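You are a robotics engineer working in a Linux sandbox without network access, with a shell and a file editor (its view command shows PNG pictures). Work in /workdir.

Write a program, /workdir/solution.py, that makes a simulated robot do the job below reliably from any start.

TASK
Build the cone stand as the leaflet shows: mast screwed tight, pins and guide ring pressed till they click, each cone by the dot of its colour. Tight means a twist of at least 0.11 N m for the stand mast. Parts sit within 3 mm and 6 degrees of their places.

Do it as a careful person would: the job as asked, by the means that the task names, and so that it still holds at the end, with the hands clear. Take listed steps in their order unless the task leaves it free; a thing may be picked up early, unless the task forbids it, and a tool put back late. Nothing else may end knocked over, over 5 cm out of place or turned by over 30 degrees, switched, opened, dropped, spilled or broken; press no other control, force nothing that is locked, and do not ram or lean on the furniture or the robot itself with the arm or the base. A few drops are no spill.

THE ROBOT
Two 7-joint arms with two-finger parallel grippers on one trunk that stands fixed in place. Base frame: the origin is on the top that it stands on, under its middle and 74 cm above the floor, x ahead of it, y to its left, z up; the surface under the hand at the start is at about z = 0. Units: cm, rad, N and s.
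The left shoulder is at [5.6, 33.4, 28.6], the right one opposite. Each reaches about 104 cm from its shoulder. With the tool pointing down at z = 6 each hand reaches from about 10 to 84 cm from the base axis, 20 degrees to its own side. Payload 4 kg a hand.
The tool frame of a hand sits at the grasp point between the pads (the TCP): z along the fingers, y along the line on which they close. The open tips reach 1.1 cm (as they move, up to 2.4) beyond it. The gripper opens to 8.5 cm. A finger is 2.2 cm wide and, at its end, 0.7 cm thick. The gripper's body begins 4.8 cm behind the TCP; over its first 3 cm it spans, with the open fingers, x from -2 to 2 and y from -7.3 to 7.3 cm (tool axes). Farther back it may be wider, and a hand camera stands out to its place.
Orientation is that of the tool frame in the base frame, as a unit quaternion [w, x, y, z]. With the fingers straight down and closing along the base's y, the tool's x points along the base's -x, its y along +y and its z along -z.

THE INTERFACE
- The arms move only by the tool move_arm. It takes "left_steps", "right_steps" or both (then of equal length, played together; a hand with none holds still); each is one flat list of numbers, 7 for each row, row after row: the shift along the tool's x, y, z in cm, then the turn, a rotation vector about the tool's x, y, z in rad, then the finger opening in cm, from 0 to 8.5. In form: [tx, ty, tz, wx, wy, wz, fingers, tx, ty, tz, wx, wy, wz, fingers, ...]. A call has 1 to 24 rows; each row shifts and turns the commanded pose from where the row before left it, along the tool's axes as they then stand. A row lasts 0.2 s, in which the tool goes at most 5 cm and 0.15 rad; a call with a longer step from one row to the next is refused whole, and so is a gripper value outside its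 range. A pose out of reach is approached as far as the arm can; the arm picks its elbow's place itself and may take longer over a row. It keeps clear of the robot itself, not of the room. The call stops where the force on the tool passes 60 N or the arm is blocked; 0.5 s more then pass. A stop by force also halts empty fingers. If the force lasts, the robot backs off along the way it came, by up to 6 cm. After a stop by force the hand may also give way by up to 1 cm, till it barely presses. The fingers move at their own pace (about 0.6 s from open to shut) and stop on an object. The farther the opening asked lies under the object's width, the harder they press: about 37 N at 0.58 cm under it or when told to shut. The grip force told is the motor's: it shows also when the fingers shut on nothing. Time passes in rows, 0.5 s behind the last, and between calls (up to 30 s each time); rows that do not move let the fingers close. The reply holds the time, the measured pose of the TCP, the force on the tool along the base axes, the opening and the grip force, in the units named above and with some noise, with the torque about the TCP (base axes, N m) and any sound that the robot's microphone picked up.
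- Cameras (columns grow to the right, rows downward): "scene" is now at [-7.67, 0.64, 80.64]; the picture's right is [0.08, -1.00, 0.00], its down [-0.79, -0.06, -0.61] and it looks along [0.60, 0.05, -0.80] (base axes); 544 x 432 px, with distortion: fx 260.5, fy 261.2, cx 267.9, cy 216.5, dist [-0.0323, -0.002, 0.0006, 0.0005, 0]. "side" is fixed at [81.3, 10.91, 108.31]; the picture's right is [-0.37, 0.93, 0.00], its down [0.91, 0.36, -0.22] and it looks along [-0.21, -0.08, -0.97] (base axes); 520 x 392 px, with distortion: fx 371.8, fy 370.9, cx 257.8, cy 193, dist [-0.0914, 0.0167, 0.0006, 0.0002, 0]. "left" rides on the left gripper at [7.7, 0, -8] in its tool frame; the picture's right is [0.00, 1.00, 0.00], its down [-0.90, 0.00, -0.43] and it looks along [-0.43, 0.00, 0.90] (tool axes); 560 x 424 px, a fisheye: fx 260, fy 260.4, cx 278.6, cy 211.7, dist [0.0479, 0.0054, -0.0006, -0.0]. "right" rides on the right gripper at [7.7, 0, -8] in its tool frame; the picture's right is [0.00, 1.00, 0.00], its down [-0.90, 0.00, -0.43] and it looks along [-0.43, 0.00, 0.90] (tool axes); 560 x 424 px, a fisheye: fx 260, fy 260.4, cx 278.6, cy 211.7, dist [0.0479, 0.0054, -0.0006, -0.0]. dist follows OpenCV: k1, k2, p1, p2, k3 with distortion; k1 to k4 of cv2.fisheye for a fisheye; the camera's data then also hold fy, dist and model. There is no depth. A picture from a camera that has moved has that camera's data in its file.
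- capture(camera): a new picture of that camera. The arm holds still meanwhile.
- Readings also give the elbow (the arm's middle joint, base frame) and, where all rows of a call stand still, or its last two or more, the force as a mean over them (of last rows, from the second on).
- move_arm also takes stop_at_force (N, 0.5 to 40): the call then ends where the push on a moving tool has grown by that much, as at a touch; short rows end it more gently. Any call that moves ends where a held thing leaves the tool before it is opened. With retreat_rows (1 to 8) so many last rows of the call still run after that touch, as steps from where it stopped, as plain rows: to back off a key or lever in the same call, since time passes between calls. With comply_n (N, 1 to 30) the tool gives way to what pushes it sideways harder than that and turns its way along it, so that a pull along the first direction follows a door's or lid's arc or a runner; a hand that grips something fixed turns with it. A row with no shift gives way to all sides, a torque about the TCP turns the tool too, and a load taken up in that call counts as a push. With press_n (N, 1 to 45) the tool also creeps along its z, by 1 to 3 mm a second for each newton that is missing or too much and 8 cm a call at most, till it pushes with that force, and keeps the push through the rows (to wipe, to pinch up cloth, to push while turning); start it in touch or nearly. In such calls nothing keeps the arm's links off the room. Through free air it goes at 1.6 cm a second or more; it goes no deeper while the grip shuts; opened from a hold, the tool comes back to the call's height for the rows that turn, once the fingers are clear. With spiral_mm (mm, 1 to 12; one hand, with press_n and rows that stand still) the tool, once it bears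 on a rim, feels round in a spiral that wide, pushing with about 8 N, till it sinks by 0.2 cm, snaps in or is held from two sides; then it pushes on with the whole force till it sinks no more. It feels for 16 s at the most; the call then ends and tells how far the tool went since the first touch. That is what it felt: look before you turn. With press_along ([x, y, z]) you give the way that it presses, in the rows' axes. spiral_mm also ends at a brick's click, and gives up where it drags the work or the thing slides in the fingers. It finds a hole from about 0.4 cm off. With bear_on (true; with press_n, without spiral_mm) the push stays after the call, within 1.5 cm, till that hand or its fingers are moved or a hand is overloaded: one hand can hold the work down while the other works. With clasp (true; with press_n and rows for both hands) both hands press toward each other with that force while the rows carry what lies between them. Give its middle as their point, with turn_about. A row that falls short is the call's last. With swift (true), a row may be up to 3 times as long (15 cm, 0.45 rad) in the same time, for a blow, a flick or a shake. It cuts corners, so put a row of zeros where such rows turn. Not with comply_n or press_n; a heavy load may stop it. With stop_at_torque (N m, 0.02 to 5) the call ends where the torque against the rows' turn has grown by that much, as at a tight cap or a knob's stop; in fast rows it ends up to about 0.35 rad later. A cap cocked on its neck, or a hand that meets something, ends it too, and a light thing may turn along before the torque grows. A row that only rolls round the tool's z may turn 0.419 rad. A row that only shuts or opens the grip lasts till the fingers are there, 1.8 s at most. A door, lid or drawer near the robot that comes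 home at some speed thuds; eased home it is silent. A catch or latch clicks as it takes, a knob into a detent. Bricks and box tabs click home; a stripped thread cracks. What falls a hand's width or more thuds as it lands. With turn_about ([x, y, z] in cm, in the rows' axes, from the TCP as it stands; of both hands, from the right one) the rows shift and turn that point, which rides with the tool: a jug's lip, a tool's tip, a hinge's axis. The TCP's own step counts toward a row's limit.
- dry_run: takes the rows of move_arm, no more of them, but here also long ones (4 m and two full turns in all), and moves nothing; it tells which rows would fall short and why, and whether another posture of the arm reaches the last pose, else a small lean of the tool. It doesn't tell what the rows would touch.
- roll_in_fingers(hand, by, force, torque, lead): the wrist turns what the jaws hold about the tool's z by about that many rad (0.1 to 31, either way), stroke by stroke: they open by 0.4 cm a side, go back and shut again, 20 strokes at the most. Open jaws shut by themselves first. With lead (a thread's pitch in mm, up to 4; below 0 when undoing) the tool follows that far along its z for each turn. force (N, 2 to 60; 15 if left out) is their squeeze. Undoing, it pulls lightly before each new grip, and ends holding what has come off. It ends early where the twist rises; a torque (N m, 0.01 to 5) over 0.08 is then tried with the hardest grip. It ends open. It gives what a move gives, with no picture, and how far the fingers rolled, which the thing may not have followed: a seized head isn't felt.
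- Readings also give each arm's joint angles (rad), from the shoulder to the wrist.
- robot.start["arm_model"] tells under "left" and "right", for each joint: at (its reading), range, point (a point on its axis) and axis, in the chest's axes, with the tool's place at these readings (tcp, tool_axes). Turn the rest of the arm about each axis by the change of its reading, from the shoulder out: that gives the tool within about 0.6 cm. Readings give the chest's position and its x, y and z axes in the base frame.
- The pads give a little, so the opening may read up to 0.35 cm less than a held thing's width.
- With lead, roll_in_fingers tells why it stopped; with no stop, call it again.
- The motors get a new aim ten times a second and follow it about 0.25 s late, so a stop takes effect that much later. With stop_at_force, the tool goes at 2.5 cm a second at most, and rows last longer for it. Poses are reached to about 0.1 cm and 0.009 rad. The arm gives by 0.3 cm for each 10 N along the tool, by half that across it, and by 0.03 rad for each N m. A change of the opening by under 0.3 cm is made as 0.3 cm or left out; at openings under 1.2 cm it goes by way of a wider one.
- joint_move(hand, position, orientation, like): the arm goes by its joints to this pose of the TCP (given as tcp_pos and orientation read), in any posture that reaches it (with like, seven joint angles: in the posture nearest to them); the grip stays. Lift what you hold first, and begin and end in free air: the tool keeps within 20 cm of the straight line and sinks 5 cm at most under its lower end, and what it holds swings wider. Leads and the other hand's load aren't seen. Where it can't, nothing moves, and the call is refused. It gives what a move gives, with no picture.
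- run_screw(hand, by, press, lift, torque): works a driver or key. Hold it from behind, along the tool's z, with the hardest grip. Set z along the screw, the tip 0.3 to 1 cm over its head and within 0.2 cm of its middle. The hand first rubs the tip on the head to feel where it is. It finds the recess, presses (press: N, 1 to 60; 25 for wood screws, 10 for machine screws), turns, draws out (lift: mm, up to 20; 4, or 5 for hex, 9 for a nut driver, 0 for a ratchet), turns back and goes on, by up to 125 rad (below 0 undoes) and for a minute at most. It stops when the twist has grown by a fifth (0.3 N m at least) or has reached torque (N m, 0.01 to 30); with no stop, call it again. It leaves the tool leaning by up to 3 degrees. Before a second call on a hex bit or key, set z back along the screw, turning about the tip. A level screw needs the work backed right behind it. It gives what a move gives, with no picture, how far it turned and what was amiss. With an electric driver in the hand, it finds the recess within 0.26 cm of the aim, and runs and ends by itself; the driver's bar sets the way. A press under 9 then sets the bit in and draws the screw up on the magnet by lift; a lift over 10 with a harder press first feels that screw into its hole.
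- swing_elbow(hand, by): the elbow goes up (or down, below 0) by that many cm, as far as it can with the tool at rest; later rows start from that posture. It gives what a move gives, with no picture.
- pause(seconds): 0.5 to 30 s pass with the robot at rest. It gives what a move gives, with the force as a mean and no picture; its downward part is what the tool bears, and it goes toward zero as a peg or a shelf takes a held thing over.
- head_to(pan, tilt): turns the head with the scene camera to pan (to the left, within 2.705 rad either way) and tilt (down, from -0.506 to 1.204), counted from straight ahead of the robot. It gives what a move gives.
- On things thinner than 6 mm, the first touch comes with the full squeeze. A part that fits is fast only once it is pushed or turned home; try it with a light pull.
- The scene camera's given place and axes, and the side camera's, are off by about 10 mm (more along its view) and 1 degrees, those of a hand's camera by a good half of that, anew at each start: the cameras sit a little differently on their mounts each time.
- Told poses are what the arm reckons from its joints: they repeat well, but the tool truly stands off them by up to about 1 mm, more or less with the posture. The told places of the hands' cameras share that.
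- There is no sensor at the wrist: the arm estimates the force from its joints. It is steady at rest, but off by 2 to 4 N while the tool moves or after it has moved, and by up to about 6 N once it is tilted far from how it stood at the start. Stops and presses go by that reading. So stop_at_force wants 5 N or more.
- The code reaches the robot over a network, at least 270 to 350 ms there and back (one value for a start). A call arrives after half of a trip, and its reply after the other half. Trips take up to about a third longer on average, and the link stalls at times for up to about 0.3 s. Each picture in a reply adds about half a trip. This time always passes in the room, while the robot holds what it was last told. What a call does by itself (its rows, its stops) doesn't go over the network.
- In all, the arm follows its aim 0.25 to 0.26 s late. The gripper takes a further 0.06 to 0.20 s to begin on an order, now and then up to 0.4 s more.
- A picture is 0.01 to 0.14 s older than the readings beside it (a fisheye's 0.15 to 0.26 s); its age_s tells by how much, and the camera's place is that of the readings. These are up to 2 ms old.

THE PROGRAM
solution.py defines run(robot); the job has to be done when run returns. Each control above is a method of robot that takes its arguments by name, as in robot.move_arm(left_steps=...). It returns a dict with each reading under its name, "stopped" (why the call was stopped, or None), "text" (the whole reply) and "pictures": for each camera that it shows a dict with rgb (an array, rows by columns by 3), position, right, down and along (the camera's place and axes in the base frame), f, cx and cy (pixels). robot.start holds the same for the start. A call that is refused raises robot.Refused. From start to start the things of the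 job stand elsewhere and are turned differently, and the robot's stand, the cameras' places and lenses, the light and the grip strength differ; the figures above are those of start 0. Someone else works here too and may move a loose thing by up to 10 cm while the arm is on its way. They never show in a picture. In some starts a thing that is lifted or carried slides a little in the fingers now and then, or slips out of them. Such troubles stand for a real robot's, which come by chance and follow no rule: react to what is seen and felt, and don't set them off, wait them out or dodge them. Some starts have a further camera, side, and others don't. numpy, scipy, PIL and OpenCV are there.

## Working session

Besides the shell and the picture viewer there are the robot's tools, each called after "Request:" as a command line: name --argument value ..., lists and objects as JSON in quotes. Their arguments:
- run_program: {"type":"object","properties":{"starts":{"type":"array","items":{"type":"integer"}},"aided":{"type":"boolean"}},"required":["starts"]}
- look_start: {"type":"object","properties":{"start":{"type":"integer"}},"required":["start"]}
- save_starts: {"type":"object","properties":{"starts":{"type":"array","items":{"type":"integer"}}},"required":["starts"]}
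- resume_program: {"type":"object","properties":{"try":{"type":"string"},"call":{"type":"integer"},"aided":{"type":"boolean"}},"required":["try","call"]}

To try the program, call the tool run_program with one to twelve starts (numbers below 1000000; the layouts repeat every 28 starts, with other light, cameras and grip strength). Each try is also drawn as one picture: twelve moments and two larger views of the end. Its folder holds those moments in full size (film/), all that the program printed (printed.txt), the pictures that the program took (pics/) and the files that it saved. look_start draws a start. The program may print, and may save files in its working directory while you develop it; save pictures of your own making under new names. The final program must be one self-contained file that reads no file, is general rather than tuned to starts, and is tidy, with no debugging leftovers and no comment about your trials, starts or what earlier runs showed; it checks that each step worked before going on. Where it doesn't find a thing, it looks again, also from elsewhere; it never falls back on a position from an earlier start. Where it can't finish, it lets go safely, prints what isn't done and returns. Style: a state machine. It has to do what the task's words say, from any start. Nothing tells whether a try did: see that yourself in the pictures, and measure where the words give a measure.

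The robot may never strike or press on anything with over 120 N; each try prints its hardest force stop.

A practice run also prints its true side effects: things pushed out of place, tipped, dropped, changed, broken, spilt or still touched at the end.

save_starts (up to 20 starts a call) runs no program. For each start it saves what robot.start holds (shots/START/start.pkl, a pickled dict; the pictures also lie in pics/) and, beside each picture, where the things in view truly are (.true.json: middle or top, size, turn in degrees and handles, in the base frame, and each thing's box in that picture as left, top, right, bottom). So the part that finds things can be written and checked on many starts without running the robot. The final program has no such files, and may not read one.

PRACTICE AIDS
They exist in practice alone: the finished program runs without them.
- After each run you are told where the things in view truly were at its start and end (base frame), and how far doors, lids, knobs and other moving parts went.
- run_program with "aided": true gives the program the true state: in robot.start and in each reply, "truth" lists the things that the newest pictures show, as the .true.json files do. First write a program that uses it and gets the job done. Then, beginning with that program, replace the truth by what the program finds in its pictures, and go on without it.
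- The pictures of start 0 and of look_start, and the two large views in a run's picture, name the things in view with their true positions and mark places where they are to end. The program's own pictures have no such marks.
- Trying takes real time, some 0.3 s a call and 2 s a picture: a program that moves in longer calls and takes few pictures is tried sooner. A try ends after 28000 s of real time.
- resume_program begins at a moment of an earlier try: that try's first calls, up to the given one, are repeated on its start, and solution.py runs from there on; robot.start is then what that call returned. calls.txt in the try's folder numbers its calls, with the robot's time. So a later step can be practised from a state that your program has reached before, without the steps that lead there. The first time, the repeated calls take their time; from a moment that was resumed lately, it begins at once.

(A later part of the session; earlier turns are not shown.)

```bash
cd /workdir && ls -la . src && cat build.sh && cat src/a_geometry.py
```

```text
.:
total 12752
drwxr-xr-x  7 agent agent    4096 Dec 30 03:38 .
drwxr-xr-x 22 root  root     4096 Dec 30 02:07 ..
-rw-r--r--  1 agent agent      41 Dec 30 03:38 build.sh
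-rw-r--r--  1 agent agent     176 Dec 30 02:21 corr0_left.npy
-rw-r--r--  1 agent agent     176 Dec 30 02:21 corr0_right.npy
-rw-r--r--  1 agent agent     788 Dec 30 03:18 explib.sh
-rw-r--r--  1 agent agent    2382 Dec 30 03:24 lib0.py
-rw-r--r--  1 agent agent 4612162 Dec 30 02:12 m_scene.png
-rw-r--r--  1 agent agent     527 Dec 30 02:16 mont.py
drwxr-xr-x  2 agent agent    4096 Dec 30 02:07 pics
drwxr-xr-x 10 agent agent    4096 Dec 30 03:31 runs
drwxr-xr-x 30 agent agent    4096 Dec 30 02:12 shots
-rw-r--r--  1 agent agent   26059 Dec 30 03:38 sol.py
-rw-r--r--  1 agent agent    3429 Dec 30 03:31 solution.py
drwxr-xr-x  2 agent agent    4096 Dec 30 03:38 src
drwxr-xr-x  3 agent agent    4096 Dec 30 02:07 start0
-rw-r--r--  1 agent agent     376 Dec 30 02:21 t1.py
-rw-r--r--  1 agent agent    2191 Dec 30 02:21 t2.py
-rw-r--r--  1 agent agent     912 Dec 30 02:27 t3.py
-rw-r--r--  1 agent agent     877 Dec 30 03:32 t4.py
-rw-r--r--  1 agent agent    1143 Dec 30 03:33 t5.py
-rw-r--r--  1 agent agent    1294 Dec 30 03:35 t6.py
-rw-r--r--  1 agent agent    1007 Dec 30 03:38 t7.py
-rw-r--r--  1 agent agent     636 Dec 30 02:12 truthlist.py
-rw-r--r--  1 agent agent    2397 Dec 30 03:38 tu.py
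-rw-r--r--  1 agent agent 3736010 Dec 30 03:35 v.png
-rw-r--r--  1 agent agent 1615991 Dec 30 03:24 v2.png
-rw-r--r--  1 agent agent 2955415 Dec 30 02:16 v3.png
-rw-r--r--  1 agent agent    1972 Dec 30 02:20 vis0.py

src:
total 40
drwxr-xr-x 2 agent agent  4096 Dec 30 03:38 .
drwxr-xr-x 7 agent agent  4096 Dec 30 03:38 ..
-rw-r--r-- 1 agent agent  9007 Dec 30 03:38 a_geometry.py
-rw-r--r-- 1 agent agent 17052 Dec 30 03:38 b_vision.py
cd /workdir; cat src/[a-z]_*.py > sol.py
"""Builds the cone stand in the leaflet's order: mast, pins, holders, cones, guide ring.

Lengths are in cm, angles in rad, forces in N. Every part is a solid of revolution whose
own frame has its origin in the middle of its lower end and z along its axis.
"""
import itertools

import cv2
import numpy as np
from scipy.ndimage import gaussian_filter1d
from scipy.optimize import least_squares
from scipy.spatial.transform import Rotation

# ---------------------------------------------------------------------------- geometry

X, Y, Z = np.eye(3)
DOWN = np.diag([-1.0, 1.0, -1.0])


def vec(*values):
    return np.array(values, float)


def norm(v):
    return np.linalg.norm(v, axis=-1)


def unit(v):
    return v / (norm(v)[..., None] + 1e-12)


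def wrap(angle, period=2 * np.pi):
    return (angle + period / 2) % period - period / 2


def turn(rotvec):
    return Rotation.from_rotvec(rotvec).as_matrix()


def heading(angle):
    """Level unit vectors at these angles."""
    angle = np.asarray(angle, float)
    return np.stack([np.cos(angle), np.sin(angle), 0 * angle], -1)


def bearing(v):
    return np.arctan2(v[..., 1], v[..., 0])


def swing(a, b):
    """Rotation vector of the shortest turn from direction a to direction b."""
    axis = np.cross(a, b)
    return unit(axis) * np.arctan2(norm(axis), np.sum(a * b, -1))[..., None]


def ramp(x, zero, one):
    return np.clip((x - zero) / (one - zero), 0, 1)


def angles(count):
    return np.arange(count) * 2 * np.pi / count


class Pose:
    def __init__(self, p=(0, 0, 0), R=np.eye(3)):
        self.p, self.R = np.array(p, float), R

    def __matmul__(self, other):
        return Pose(self.apply(other.p), self.R @ other.R)

    def inverse(self):
        return Pose(-self.R.T @ self.p, self.R.T)

    def apply(self, points):
        return points @ self.R.T + self.p

    def local(self, points):
        return (points - self.p) @ self.R

    def shifted(self, shift):
        return Pose(self.p + shift, self.R)

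    def turned(self, rotvec, about):
        R = turn(rotvec)
        return Pose(about + R @ (self.p - about), R @ self.R)

    def at(self, height):
        """The point on the z axis at this height."""
        return self.p + height * self.axis

    @property
    def axis(self):
        return self.R[:, 2]

    @property
    def tilt(self):
        return np.arccos(np.clip(self.R[2, 2], -1, 1))

    @property
    def yaw(self):
        return bearing(self.R[:, 0])


# ---------------------------------------------------------------------------- the kit

class Solid:
    """One evenly coloured piece of a part, given by its (height, radius) profile."""

    def __init__(self, look, *profile):
        self.look = look
        self.h, self.r = np.array(profile, float).T
        self.middle = (self.h[0] + self.h[-1]) / 2
        heights = np.linspace(self.h[0], self.h[-1], 9)[1:-1]
        ring = self.radius(heights)[:, None, None] * heading(angles(5))
        self.inside = (0.65 * ring + heights[:, None, None] * Z).reshape(-1, 3)
        self.around = (ring + 0.9 * unit(ring) + heights[:, None, None] * Z).reshape(-1, 3)

    def radius(self, h):
        return np.interp(h, self.h, self.r, left=-1.0, right=-1.0)

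    def crossed(self, eye, points, beyond=False, skin=0.02):
        """Whether the sight lines to these points (and on beyond them) pass through it."""
        ray = unit(points - eye)
        flat = np.maximum(ray[:, 0] ** 2 + ray[:, 1] ** 2, 1e-9)
        nearest = -(ray[:, :2] @ eye[:2]) / flat
        miss = eye[:2] @ eye[:2] - flat * nearest ** 2
        half = np.sqrt(np.maximum(self.r.max() ** 2 - miss, 0) / flat)
        rise = np.where(abs(ray[:, 2]) < 1e-6, 1e-6, ray[:, 2])
        ends = np.sort((self.h[[0, -1]] + [skin, -skin] - eye[2]) / rise[:, None], 1)
        first = np.maximum(np.maximum(nearest - half, ends[:, 0]), 0)
        last = np.minimum(nearest + half, ends[:, 1])
        if not beyond:
            last = np.minimum(last, norm(points - eye) - 0.1)
        steps = first[:, None] + (last - first)[:, None] * np.linspace(0, 1, 40)
        q = eye + steps[..., None] * ray[:, None]
        return (last > first) & (norm(q[..., :2]) < self.radius(q[..., 2]) - skin).any(1)

    def outline(self, eye, spacing):
        """Points of the silhouette seen from eye, with its tangents and outward directions."""
        rows = []
        for h, r in zip(self.h, self.r):
            out = heading(angles(int(np.clip(2 * np.pi * r / spacing, 12, 64))))
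            rows.append((r * out + h * Z, np.cross(Z, out), out))
        for h0, h1, r0, r1 in zip(self.h, self.h[1:], self.r, self.r[1:]):
            slope = (r1 - r0) / (h1 - h0)
            cosine = (r0 + slope * (eye[2] - h0)) / (norm(eye[:2]) + 1e-9)
            if h1 - h0 > 0.25 and abs(cosine) < 1:
                h = np.linspace(h0, h1, int(np.clip((h1 - h0) / spacing, 1, 30)) + 2)[1:-1, None]
                for side in (-1, 1):
                    out = heading(bearing(eye) + side * np.arccos(cosine)) + 0 * h
                    rows.append(((r0 + slope * (h - h0)) * out + h * Z, Z + slope * out, out))
        points, tangents, outward = (np.vstack(column) for column in zip(*rows))
        keep = ~self.crossed(eye, points, beyond=True, skin=0.015)
        return points[keep], tangents[keep], outward[keep]


class Kind:
    """A sort of part: its pieces (the first is the one searched for) and how it is held."""

    def __init__(self, name, solids, grip_height, grip_width, opening, lying):
        self.name, self.solids = name, solids
        self.grip_height = grip_height      # where the middle of the pads goes
        self.grip_width = grip_width
        self.opening = opening              # of the fingers on their way to it
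        self.lying = lying                  # on its side: height of the origin, rise of the axis
        self.length = max(solid.h[-1] for solid in solids)

    def radius(self, h):
        return np.max([solid.radius(h) for solid in self.solids], 0)


def cone_kind(colour):
    thread = Solid(colour, (0.3, 2.4), (8.45, 1.82), (9.0, 1.1))
    core = Solid("core", (9.0, 1.0), (10.0, 0.97))
    foot = Solid("core", (0.0, 2.42), (0.3, 2.42))
    return Kind(colour + " cone", [thread, core, foot], 8.3, 3.8, 6.2, (2.42, -0.07))


COLOURS = ("red", "yellow", "green", "blue")
MAST = Kind("mast", [Solid("purple", (16.9, 1.1), (19.9, 1.1)),
                     Solid("steel", (0.0, 0.8), (16.9, 0.8)),
                     Solid("core", (19.9, 0.4), (21.2, 0.4))], 18.5, 2.2, 4.4, (0.8, 0.018))
PIN = Kind("pin", [Solid("purple", (0.0, 0.22), (0.12, 0.33), (1.2, 0.33), (1.201, 0.8), (1.5, 0.8),
                         (1.501, 0.4), (8.5, 0.4), (8.8, 0.25))], 7.2, 0.8, 2.6, (0.87, -0.056))
HOLDER = Kind("holder", [Solid("dark", (0.0, 2.2), (0.3, 2.2), (0.301, 1.32), (4.05, 0.97),
                               (4.2, 0.85))], 3.7, 2.25, 4.4, (2.1, -0.32))
RING = Kind("guide ring", [Solid("purple", (0.0, 1.1), (2.5, 1.1), (2.7, 0.92))],
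            2.55, 2.2, 4.4, None)
CONES = {colour: cone_kind(colour) for colour in COLOURS}
RING_RADIUS, WIRE_RADIUS = 7.05, 0.2

BASE_HALF, BASE_TOP = 9.0, 1.8
CORNERS = vec([1, 1, 0], [-1, 1, 0], [-1, -1, 0], [1, -1, 0])
HOLES, HOLE_RADIUS = 5.0 * CORNERS + BASE_TOP * Z, 0.38
DOTS, DOT_RADIUS = 7.9 * CORNERS + BASE_TOP * Z, 0.74
STUD = Solid("steel", (BASE_TOP, 1.2), (2.3, 1.2), (2.301, 0.4), (3.4, 0.4))
TRAY_FLOOR, RACK_TOP, CRADLE_AXIS = 0.45, 2.0, 2.1


class Part:
    def __init__(self, kind, pose):
        self.kind, self.pose = kind, pose
        self.slot = None                    # set once it is built in

    @property
    def centre(self):
        return self.pose.at(self.kind.length / 2)


# ---------------------------------------------------------------------------- the gripper

CAMERA_MOUNT = Pose((7.687, 0.0, -7.995), np.array([[0.0, -0.9026, -0.4305],
                                                    [1.0, 0.0, 0.0],
                                                    [0.0, -0.4305, 0.9026]]))
PAD_LENGTH = 3.75


def tip_reach(opening):
    """How far the fingertips stand beyond the TCP."""
    return 1.05 + 5.5 * (np.sqrt(1 - ((opening / 2 - 0.49) / 5.7) ** 2) - 0.751)


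def gripper_hulls(opening):
    """Convex pieces of the gripper that its own camera sees, as corners in the tool frame."""
    y, tip = opening / 2, tip_reach(opening)
    sections = [(1.2, [(y - 0.05, tip + 0.1), (y + 0.8, tip + 0.1), (y + 1.55, tip - 0.6),
                       (y + 1.55, tip - 4.2), (y - 0.05, tip - 4.2)]),
                (1.45, [(y + 0.6, tip - 3.5), (y + 3.0, tip - 3.7), (7.2, -6.0), (6.4, -8.8),
                        (y + 1.0, tip - 5.0)]),
                (2.05, [(y + 0.05, tip - 4.0), (y + 1.6, tip - 4.0), (2.2, -7.5), (0.5, -7.0)]),
                (2.05, [(0.0, -4.6), (2.2, -4.5), (4.4, -8.0), (0.0, -8.0)])]
    return [vec(*[(x, side * a, b) for a, b in section for x in (-half, half)])
            for half, section in sections for side in (-1, 1)]
```

```bash
cd /workdir && cat src/b_vision.py && cat tu.py
```

```text
# ---------------------------------------------------------------------------- pictures

class View:
    """A picture with its camera. A hand camera's view also knows the tool's pose."""

    def __init__(self, picture, hand=None, tool=None, opening=None):
        self.rgb = picture["rgb"].astype(np.float32)
        self.focal = vec(picture["f"], picture.get("fy", picture["f"]))
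        self.centre = vec(picture["cx"], picture["cy"])
        self.dist = np.r_[picture.get("dist", []), np.zeros(5)]
        self.fisheye = picture.get("model") == "fisheye"
        self.camera = told_camera(picture)
        self.hand, self.tool, self.opening = hand, tool, opening
        self.looks = {}
        self.usable = np.ones(self.rgb.shape[:2], np.uint8)
        if hand is not None:
            self.remount(hand.mount)

    def remount(self, mount):
        """Places the camera by this pose on the tool and masks the gripper out."""
        self.camera = self.tool @ mount
        self.usable[:] = 0
        cv2.circle(self.usable, tuple(int(c) for c in self.centre), int(1.1 * self.focal[0]), 1, -1)
        for corners in gripper_hulls(self.opening):
            hull = cv2.convexHull(self.project(self.tool.apply(corners)).astype(np.int32))
            cv2.fillConvexPoly(self.usable, hull, 0)
        self.usable = cv2.erode(self.usable, np.ones((3, 3), np.uint8))

    def project(self, points, camera=None):
        q = (camera or self.camera).local(points)
        k, r = self.dist, norm(q[..., :2]) + 1e-12
        if self.fisheye:
            t = np.arctan2(r, q[..., 2])
            s = t * t
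            m = q[..., :2] * (t * (1 + s * (k[0] + s * (k[1] + s * (k[2] + s * k[3])))) / r)[..., None]
        else:
            depth = np.maximum(q[..., 2], r / 1.8)
            x, y = q[..., 0] / depth, q[..., 1] / depth
            s = x * x + y * y
            gain = 1 + s * (k[0] + s * (k[1] + s * k[4]))
            m = np.stack([x * gain + 2 * k[2] * x * y + k[3] * (s + 2 * x * x),
                          y * gain + k[2] * (s + 2 * y * y) + 2 * k[3] * x * y], -1)
        return m * self.focal + self.centre

    def rays(self, pixels):
        m, k = (pixels - self.centre) / self.focal, self.dist
        t = d = norm(m)
        for _ in range(8):
            t = d / (1 + t * t * (k[0] + t * t * k[1]))
        t = t if self.fisheye else np.arctan(t)
        return np.c_[unit(m) * np.sin(t)[:, None], np.cos(t)] @ self.camera.R.T

    def pixel_size(self, point):
        return norm(point - self.camera.p) / self.focal[0]

    @staticmethod
    def read(image, pixels, method=cv2.INTER_LINEAR):
        """The image's values at any array of pixel positions; zero outside it."""
        flat = pixels.reshape(-1, 2).astype(np.float32)
        padded = np.vstack([flat, np.zeros((1024 - len(flat) % 1024, 2), np.float32)])
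        values = cv2.remap(image, padded.reshape(-1, 1024, 2), None, method)
        return values.reshape(-1, *image.shape[2:])[:len(flat)].reshape(
            pixels.shape[:-1] + image.shape[2:])

    def shows(self, pixels):
        return self.read(self.usable, pixels, cv2.INTER_NEAREST) > 0

    def look(self, name):
        """For each pixel, from 0 to 1, how much it looks like this material."""
        if not self.looks:
            self.looks = material_maps(self.rgb)
        return self.looks[name]


def told_camera(picture):
    u, _, v = np.linalg.svd(np.array([picture["right"], picture["down"], picture["along"]]).T)
    return Pose(picture["position"], u @ v)


def material_maps(rgb):
    smooth = cv2.GaussianBlur(rgb, (0, 0), 0.7)
    log = np.log(smooth + 8)
    red, blue = log[..., 0] - log[..., 1], log[..., 2] - log[..., 1]
    value = smooth.max(-1) / np.percentile(smooth.max(-1), 90)
    chroma = np.maximum(np.maximum(red, blue), 0) - np.minimum(np.minimum(red, blue), 0)
    maps = {
        "purple": ramp(np.minimum(red, blue), 0.07, 0.22) * ramp(blue - 0.45 * red, -0.05, 0.03)
        * ramp(red - blue, -0.22, -0.08),
        "red": ramp(red, 0.2, 0.5) * ramp(0.22 * red - blue, -0.04, 0.04)
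        * ramp(0.7 * red + blue, -0.05, 0.1),
        "yellow": ramp(-blue, 0.3, 0.55) * ramp(-0.4 * blue - red, -0.03, 0.08) * ramp(red, -0.2, -0.05),
        "green": ramp(-np.maximum(red, blue), 0.1, 0.28),
        "blue": ramp(blue, 0.18, 0.33) * ramp(-red, -0.08, 0.05) * ramp(blue + 0.6 * red, -0.05, 0.06),
        "dark": ramp(value, 0.72, 0.45) * ramp(chroma * np.sqrt(np.minimum(value, 0.3) / 0.3), 0.3, 0.18),
        "steel": ramp(chroma, 0.32, 0.18),
        "table": ramp(blue - red, 0.1, 0.2) * ramp(-red, 0.04, 0.1) * ramp(blue, -0.12, -0.04),
        "white": ramp(value, 0.5, 0.75) * ramp(chroma, 0.3, 0.18),
    }
    return {name: image.astype(np.float32) for name, image in maps.items()}


def hidden(eye, points, parts, skip=None):
    """Whether any of these parts stands between the eye and the points."""
    covered = np.zeros(len(points), bool)
    if not len(points):
        return covered
    rays = unit(points - eye)
    for part in parts:
        if norm(np.cross(rays, part.centre - eye)).min() < part.kind.length / 2 + 2.5:
            for solid in part.kind.solids:
                if solid is not skip:
                    covered |= solid.crossed(part.pose.local(eye), part.pose.local(points),
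                                             skin=0.02 if skip else -0.08)
    return covered


def peak(scores, offsets):
    """Place and height of each row's maximum, between the samples."""
    i = np.arange(len(scores))
    k = scores[:, 1:-1].argmax(1) + 1
    a, b, c = scores[i, k - 1], scores[i, k], scores[i, k + 1]
    shift = np.clip((a - c) / np.minimum(2 * (a - 2 * b + c), -1e-9), -1, 1)
    return offsets[k] + shift * (offsets[1] - offsets[0]), b


# ---------------------------------------------------------------------------- finding the base

def find_base(view):
    """The likeliest pose of the base in one picture (up to quarter turns) and its score."""
    cell = 0.25
    xs, ys = np.arange(0, 100, cell), np.arange(-65, 65, cell)
    grid = np.stack(np.broadcast_arrays(xs[:, None], ys, BASE_TOP), -1)
    pixels = view.project(grid)
    shown = view.shows(pixels)
    plate = view.read(view.rgb.min(-1), pixels)
    closed = cv2.morphologyEx(plate, cv2.MORPH_CLOSE, np.ones((9, 9), np.uint8))
    spots = ramp(1 - plate / (closed + 1), 0.08, 0.35) * shown
    spots = cv2.GaussianBlur(cv2.dilate(spots, np.ones((3, 3), np.uint8)), (0, 0), 1.2)
    plain = view.read(view.look("white"), pixels) * shown - spots
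    between = np.vstack([r * heading(angles(4)) for r in (3.5, 5.5, 7.5)] + [3.0 * CORNERS])

    def total(image, offsets):
        return sum(np.roll(image, tuple(-np.rint(o[:2] / cell).astype(int)), (0, 1))
                   for o in offsets) / len(offsets)

    best = (-1.0, None)
    for yaw in np.arange(0, np.pi / 2, 0.045):
        R = turn(yaw * Z)
        score = total(spots, np.vstack([HOLES, DOTS]) @ R.T) * np.maximum(total(plain, between @ R.T), 0)
        i, j = np.unravel_index(score.argmax(), score.shape)
        if score[i, j] > best[0]:
            best = (score[i, j], Pose((xs[i], ys[j], 0), R))
    return best[1], best[0]


def base_marks(view, base, parts, slack):
    """The holes and dots that the view shows: their places on the base, and their pixels."""
    out = heading(angles(32))
    design = np.c_[out[:, :2], np.ones(32)]
    marks, pixels = [], []
    for mark, radius in [(m, HOLE_RADIUS) for m in HOLES] + [(m, DOT_RADIUS) for m in DOTS]:
        centre = base.apply(mark)
        rim = centre + (radius + 0.15) * out
        free = view.shows(view.project(rim)) & ~hidden(view.camera.p, rim, parts)
        if free.mean() < 0.7:
            continue
        tolerance = max(0.03, 0.4 * view.pixel_size(centre))
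        for window in (slack, 0.3, 0.22):
            radii = np.linspace(max(radius - window, 0.02), radius + window, 41)
            values = view.read(view.rgb, view.project(centre + out[:, None] * radii[:, None])).min(-1)
            sigma = 0.6 * view.pixel_size(centre) / (radii[1] - radii[0])
            edge, _ = peak(gaussian_filter1d(values, sigma, order=1, mode="nearest"), radii)
            weight = free.astype(float)
            for _ in range(6):
                circle = np.linalg.lstsq(design * weight[:, None], edge * weight, rcond=None)[0]
                error = edge - design @ circle
                weight = free / np.sqrt(1 + (error / tolerance) ** 4)
            centre = centre + vec(circle[0], circle[1], 0)
        contrast = np.median(values[free, -1] - values[free, 0])
        if (np.mean(free & (abs(error) < 1.5 * tolerance)) > 0.62 and contrast > 12
                and abs(circle[2] - radius) < 0.06 + tolerance):
            marks.append(mark)
            pixels.append(view.project(centre))
    return np.array(marks).reshape(-1, 3), np.array(pixels).reshape(-1, 2)


def level_pose(x):
    return Pose((x[0], x[1], 0), turn(x[2] * Z))


def fit_base(view, base, parts, slack=0.5):
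    """Refines the base's pose from one view; returns it and the number of marks that agree."""
    agree = 0
    for window in (slack, 0.3):
        marks, pixels = base_marks(view, base, parts, window)
        if len(marks) < 2:
            return base, 0
        fit = least_squares(lambda x: (view.project(level_pose(x).apply(marks)) - pixels).ravel(),
                            [*base.p[:2], base.yaw], loss="soft_l1", f_scale=0.3)
        base, agree = level_pose(fit.x), int(np.sum(norm(fit.fun.reshape(-1, 2)) < 1.2))
    return base, agree


def fit_mount(views, sightings, base):
    """Solves for the camera's place on the tool and the base's pose; also gives each view's error."""
    def mount(x):
        return CAMERA_MOUNT @ Pose(x[3:6], turn(x[6:9]))

    def errors(x):
        return [view.project(level_pose(x).apply(marks), view.tool @ mount(x)) - pixels
                for view, (marks, pixels) in zip(views, sightings)]

    def residuals(x):
        return np.r_[np.vstack(errors(x)).ravel(), 0.3 * x[3:6] / 0.4, 0.3 * x[6:9] / 0.015]

    x = least_squares(residuals, np.r_[base.p[:2], base.yaw, np.zeros(6)],
                      loss="soft_l1", f_scale=0.4, x_scale=[1, 1, 0.1, 1, 1, 1, 0.05, 0.05, 0.05]).x
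    return mount(x), level_pose(x), [np.median(norm(e)) for e in errors(x)]


def dot_colours(views, base):
    """The colour of the dot at each corner, as the best one-to-one match over the views."""
    hues = dict(zip(COLOURS, heading(np.radians([0, 55, 125, 220]))))
    tints = np.zeros((4, 3))
    for view in views:
        pixels = view.project(base.apply(DOTS[:, None] + 0.3 * CORNERS))
        colour = view.read(view.rgb, pixels).mean(1) * view.shows(pixels).all(1)[:, None]
        tints += colour @ heading(angles(3))
    return max(itertools.permutations(COLOURS),
               key=lambda order: sum(unit(tint) @ hues[c] for tint, c in zip(tints, order)))


# ---------------------------------------------------------------------------- finding parts

def image_normals(view, points, tangents):
    pixels = view.project(points)
    along = unit(view.project(points + 0.02 * tangents) - pixels)
    return pixels, np.stack([along[:, 1], -along[:, 0]], -1)


def edge_strength(view, pixels, normals, offsets):
    """Relative colour gradient along each normal, and the pixels that it was read at."""
    line = pixels[:, None] + normals[:, None] * offsets[..., None]
    colours = view.read(view.rgb, line)
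    slope = norm(gaussian_filter1d(colours, 1.3, axis=1, order=1, mode="nearest"))
    return slope, line


def solid_edges(view, part, solid, others, window):
    """Silhouette points of a piece with the offset (px) and weight of the nearest fitting edge."""
    eye, pose = view.camera.p, part.pose
    points, tangents, outward = solid.outline(pose.local(eye), 3 * view.pixel_size(pose.at(solid.middle)))
    points, tangents, outward = pose.apply(points), tangents @ pose.R.T, outward @ pose.R.T
    pixels, normals = image_normals(view, points, tangents)
    normals *= np.sign(np.sum((view.project(points + 0.02 * outward) - pixels) * normals, -1))[:, None]
    keep = view.shows(pixels) & view.shows(pixels + 2.5 * normals) & view.shows(pixels - 2.5 * normals)
    keep[keep] = ~(hidden(eye, points[keep], others) | hidden(eye, points[keep], [part], solid))
    points, pixels, normals = points[keep], pixels[keep], normals[keep]
    offsets = np.arange(-window - 3, window + 3.1, 0.5)
    slope, line = edge_strength(view, pixels, normals, offsets)
    match = view.read(view.look(solid.look), line)
    inner, outer = np.roll(match, 4, 1), np.roll(match, -4, 1)
    fitting = inner if solid.look == "steel" else inner * ramp(inner - outer, -0.35, 0.4)
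    if solid.look == "dark":
        grey = view.read(view.rgb, line).max(-1)
        fitting = inner * ramp(np.roll(grey, -4, 1) / (np.roll(grey, 4, 1) + 5), 1.0, 1.3)
    prior = np.exp(-0.5 * (offsets / (0.7 * window)) ** 2) * (abs(offsets) <= window)
    scores = slope / (slope + 25) * fitting * prior * view.shows(line)
    rough, strength = peak(scores, offsets)
    exact, _ = peak(slope * (abs(offsets - rough[:, None]) < 1.3), offsets)
    return points, normals, exact, ramp(strength, 0.04, 0.16)


def wire_edges(view, part, others, window):
    """The same for the middle lines of the guide ring's hoop and spokes."""
    hoop, spokes = heading(angles(48)), np.repeat(heading(angles(4)), 8, 0)
    points = np.vstack([RING_RADIUS * hoop, spokes * np.tile(np.linspace(2, 6.3, 8), 4)[:, None]])
    points = part.pose.apply(points + WIRE_RADIUS * Z)
    pixels, normals = image_normals(view, points, np.vstack([np.cross(Z, hoop), spokes]) @ part.pose.R.T)
    keep = view.shows(pixels + 4 * normals) & view.shows(pixels - 4 * normals)
    keep[keep] = ~hidden(view.camera.p, points[keep], others + [part])
    points, pixels, normals = points[keep], pixels[keep], normals[keep]
    offsets = np.arange(-window - 2, window + 2.1, 0.5)
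    half = (WIRE_RADIUS / view.pixel_size(points))[:, None]
    sides = [edge_strength(view, pixels, normals, offsets + side * half)[0] for side in (-1, 1)]
    slope = np.sqrt(sides[0] * sides[1])
    place, strength = peak(slope / (slope + 25) * np.exp(-0.5 * (offsets / window) ** 2), offsets)
    return points, normals, place, 0.5 * ramp(strength, 0.04, 0.16)


def part_edges(view, part, others, window):
    """Measured edges of a part, piece by piece; the last entry tells true edges from lines."""
    found = [(*solid_edges(view, part, solid, others, window), 1.0)
             for solid in part.kind.solids if solid.look != "core"]
    if part.kind is RING:
        found.append((*wire_edges(view, part, others, window), 0.0))
    return found


def fit_part(views, kind, pose, others, spread, frame=np.eye(3), windows=(7, 4, 2.5, 2)):
    """Moves a part's outline onto the edges in the views.

    spread gives the expected shift along and turn about the axes of frame. Returns the
    part and the share of its visible outline that lies on an edge.
    """
    part, start = Part(kind, pose), pose
    pivot = pose.at(kind.grip_height)
    stiffness = np.diag(0.5 / np.r_[spread, 0.25]) ** 2
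    x = np.zeros(7)
    for window in windows:
        rows, offsets, weights = [], [], []
        for view in views:
            for points, normals, offset, weight, swell in part_edges(view, part, others, window):
                pixels, arm = view.project(points), points - pivot - frame @ x[:3]
                moves = [axis + 0 * arm for axis in frame.T] + [np.cross(axis, arm) for axis in frame.T]
                rates = [np.sum((view.project(points + 1e-3 * m) - pixels) * normals, -1) * 1e3 for m in moves]
                rows.append(np.c_[np.array(rates).T, np.full(len(points), swell)])
                offsets.append(offset - swell * x[6])
                weights.append(weight)
        rows, offsets, weights = np.vstack(rows), np.concatenate(offsets), np.concatenate(weights)
        if len(offsets) < 8:
            return part, 0.0
        step = np.zeros(7)
        for scale in np.geomspace(window, max(0.5, window / 5), 6):
            w = 0.3 * weights / (1 + ((offsets - rows @ step) / scale) ** 2) ** 2
            step = np.linalg.solve(rows.T @ (w[:, None] * rows) + stiffness,
                                   rows.T @ (w * offsets) - stiffness @ x)
        x += step
        part = Part(kind, start.turned(frame @ x[3:6], pivot).shifted(frame @ x[:3]))
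    return part, float(np.mean((weights > 0.2) & (abs(offsets - rows @ step) < 1.1)))


def filling(view, part, others):
    """How much of a part's main piece is in sight, and how much of that has its colour."""
    solid = part.kind.solids[0]
    points = part.pose.apply(solid.inside)
    pixels = view.project(points)
    seen = view.shows(pixels) & ~hidden(view.camera.p, points, others)
    share = seen.mean()
    seen &= ~hidden(view.camera.p, points, [part], solid)
    return share, float(view.read(view.look(solid.look), pixels)[seen].mean()) if seen.any() else 0.0
import pickle,glob,json,sys,time
from sol import *
class H:  # stand-in for a hand
    def __init__(s): s.mount=CAMERA_MOUNT
def qR(q): return Rotation.from_quat([q[1],q[2],q[3],q[0]]).as_matrix()
OFF={'left':vec(0.019,-0.013,0.022),'right':vec(-0.074,-0.1,-0.096)}
def mk(pic,hand,opening,off):
    t=told_camera(pic).shifted(-off)@CAMERA_MOUNT.inverse()
    return View(pic,hand,t,opening)
def old(f,h,hand,op=None):
    pic,r=pickle.load(open(f,'rb')); return mk(pic,hand,r.get(h+'_opening',8.5) if op is None else op,OFF[h])
def start(s):
    d=pickle.load(open(f'shots/{s}/start.pkl','rb')); V={}
    for c,p in d['pictures'].items():
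        if c in('left','right'): V[c]=View(p,H(),Pose(d[c+'_tcp_pos'],qR(d[c+'_orientation'])),8.5)
        else: V[c]=View(p)
    th={}
    for f in glob.glob(f'shots/{s}/pics/*.true.json'):
        for t in json.load(open(f))['things']: th[(t['name'],tuple(t['centre']))]=t
    return d,V,list(th.values())
def draw(v,parts,others=(),sc=2,mask=True,box=None):
    im=np.clip(v.rgb*(1 if not mask else (0.75+0.25*v.usable[...,None]))+(0 if not mask else (1-v.usable[...,None])*np.array([0,40,0])),0,255).astype(np.uint8)
    im=cv2.resize(im,None,fx=sc,fy=sc,interpolation=cv2.INTER_CUBIC)
    allp=[]
    for p in parts:
        for pts,n,o,w,sw in part_edges(v,p,[q for q in list(parts)+list(others) if q is not p],2):
            u=v.project(pts); allp.append(u)
            for a,oo,ww in zip(u,o,w):
                cv2.circle(im,tuple(((a+0.5)*sc*8-4).astype(int)),6,(0,255,0) if ww>0.2 and abs(oo)<1.1 else (255,0,0),-1,shift=3)
    if box and allp and len(np.vstack(allp)):
        c=(np.vstack(allp).min(0)+np.vstack(allp).max(0))/2*sc
        im=cv2.getRectSubPix(im,(box,box),tuple(map(float,c)))
    return im
def save(ims,cols,f='v.png'):
    Hh=max(i.shape[0] for i in ims);W=max(i.shape[1] for i in ims)
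    ims=[cv2.copyMakeBorder(i,0,Hh-i.shape[0],0,W-i.shape[1],0) for i in ims]
    while len(ims)%cols: ims.append(np.zeros_like(ims[0]))
    cv2.imwrite(f,np.vstack([np.hstack(ims[i:i+cols]) for i in range(0,len(ims),cols)])[:,:,::-1])
def hands0():
    out={}
    for h in ('left','right'):
        hd=H(); vs=[old(f'runs/004_start0/cal_{h}_{i}.pkl',h,hd) for i in range(9)]
        b,sc=find_base(vs[0]); b,n=fit_base(vs[0],b,[])
        m,b,e=fit_mount(vs,[base_marks(v,b,[],0.6) for v in vs],b); hd.mount=m; out[h]=hd
    return out
```

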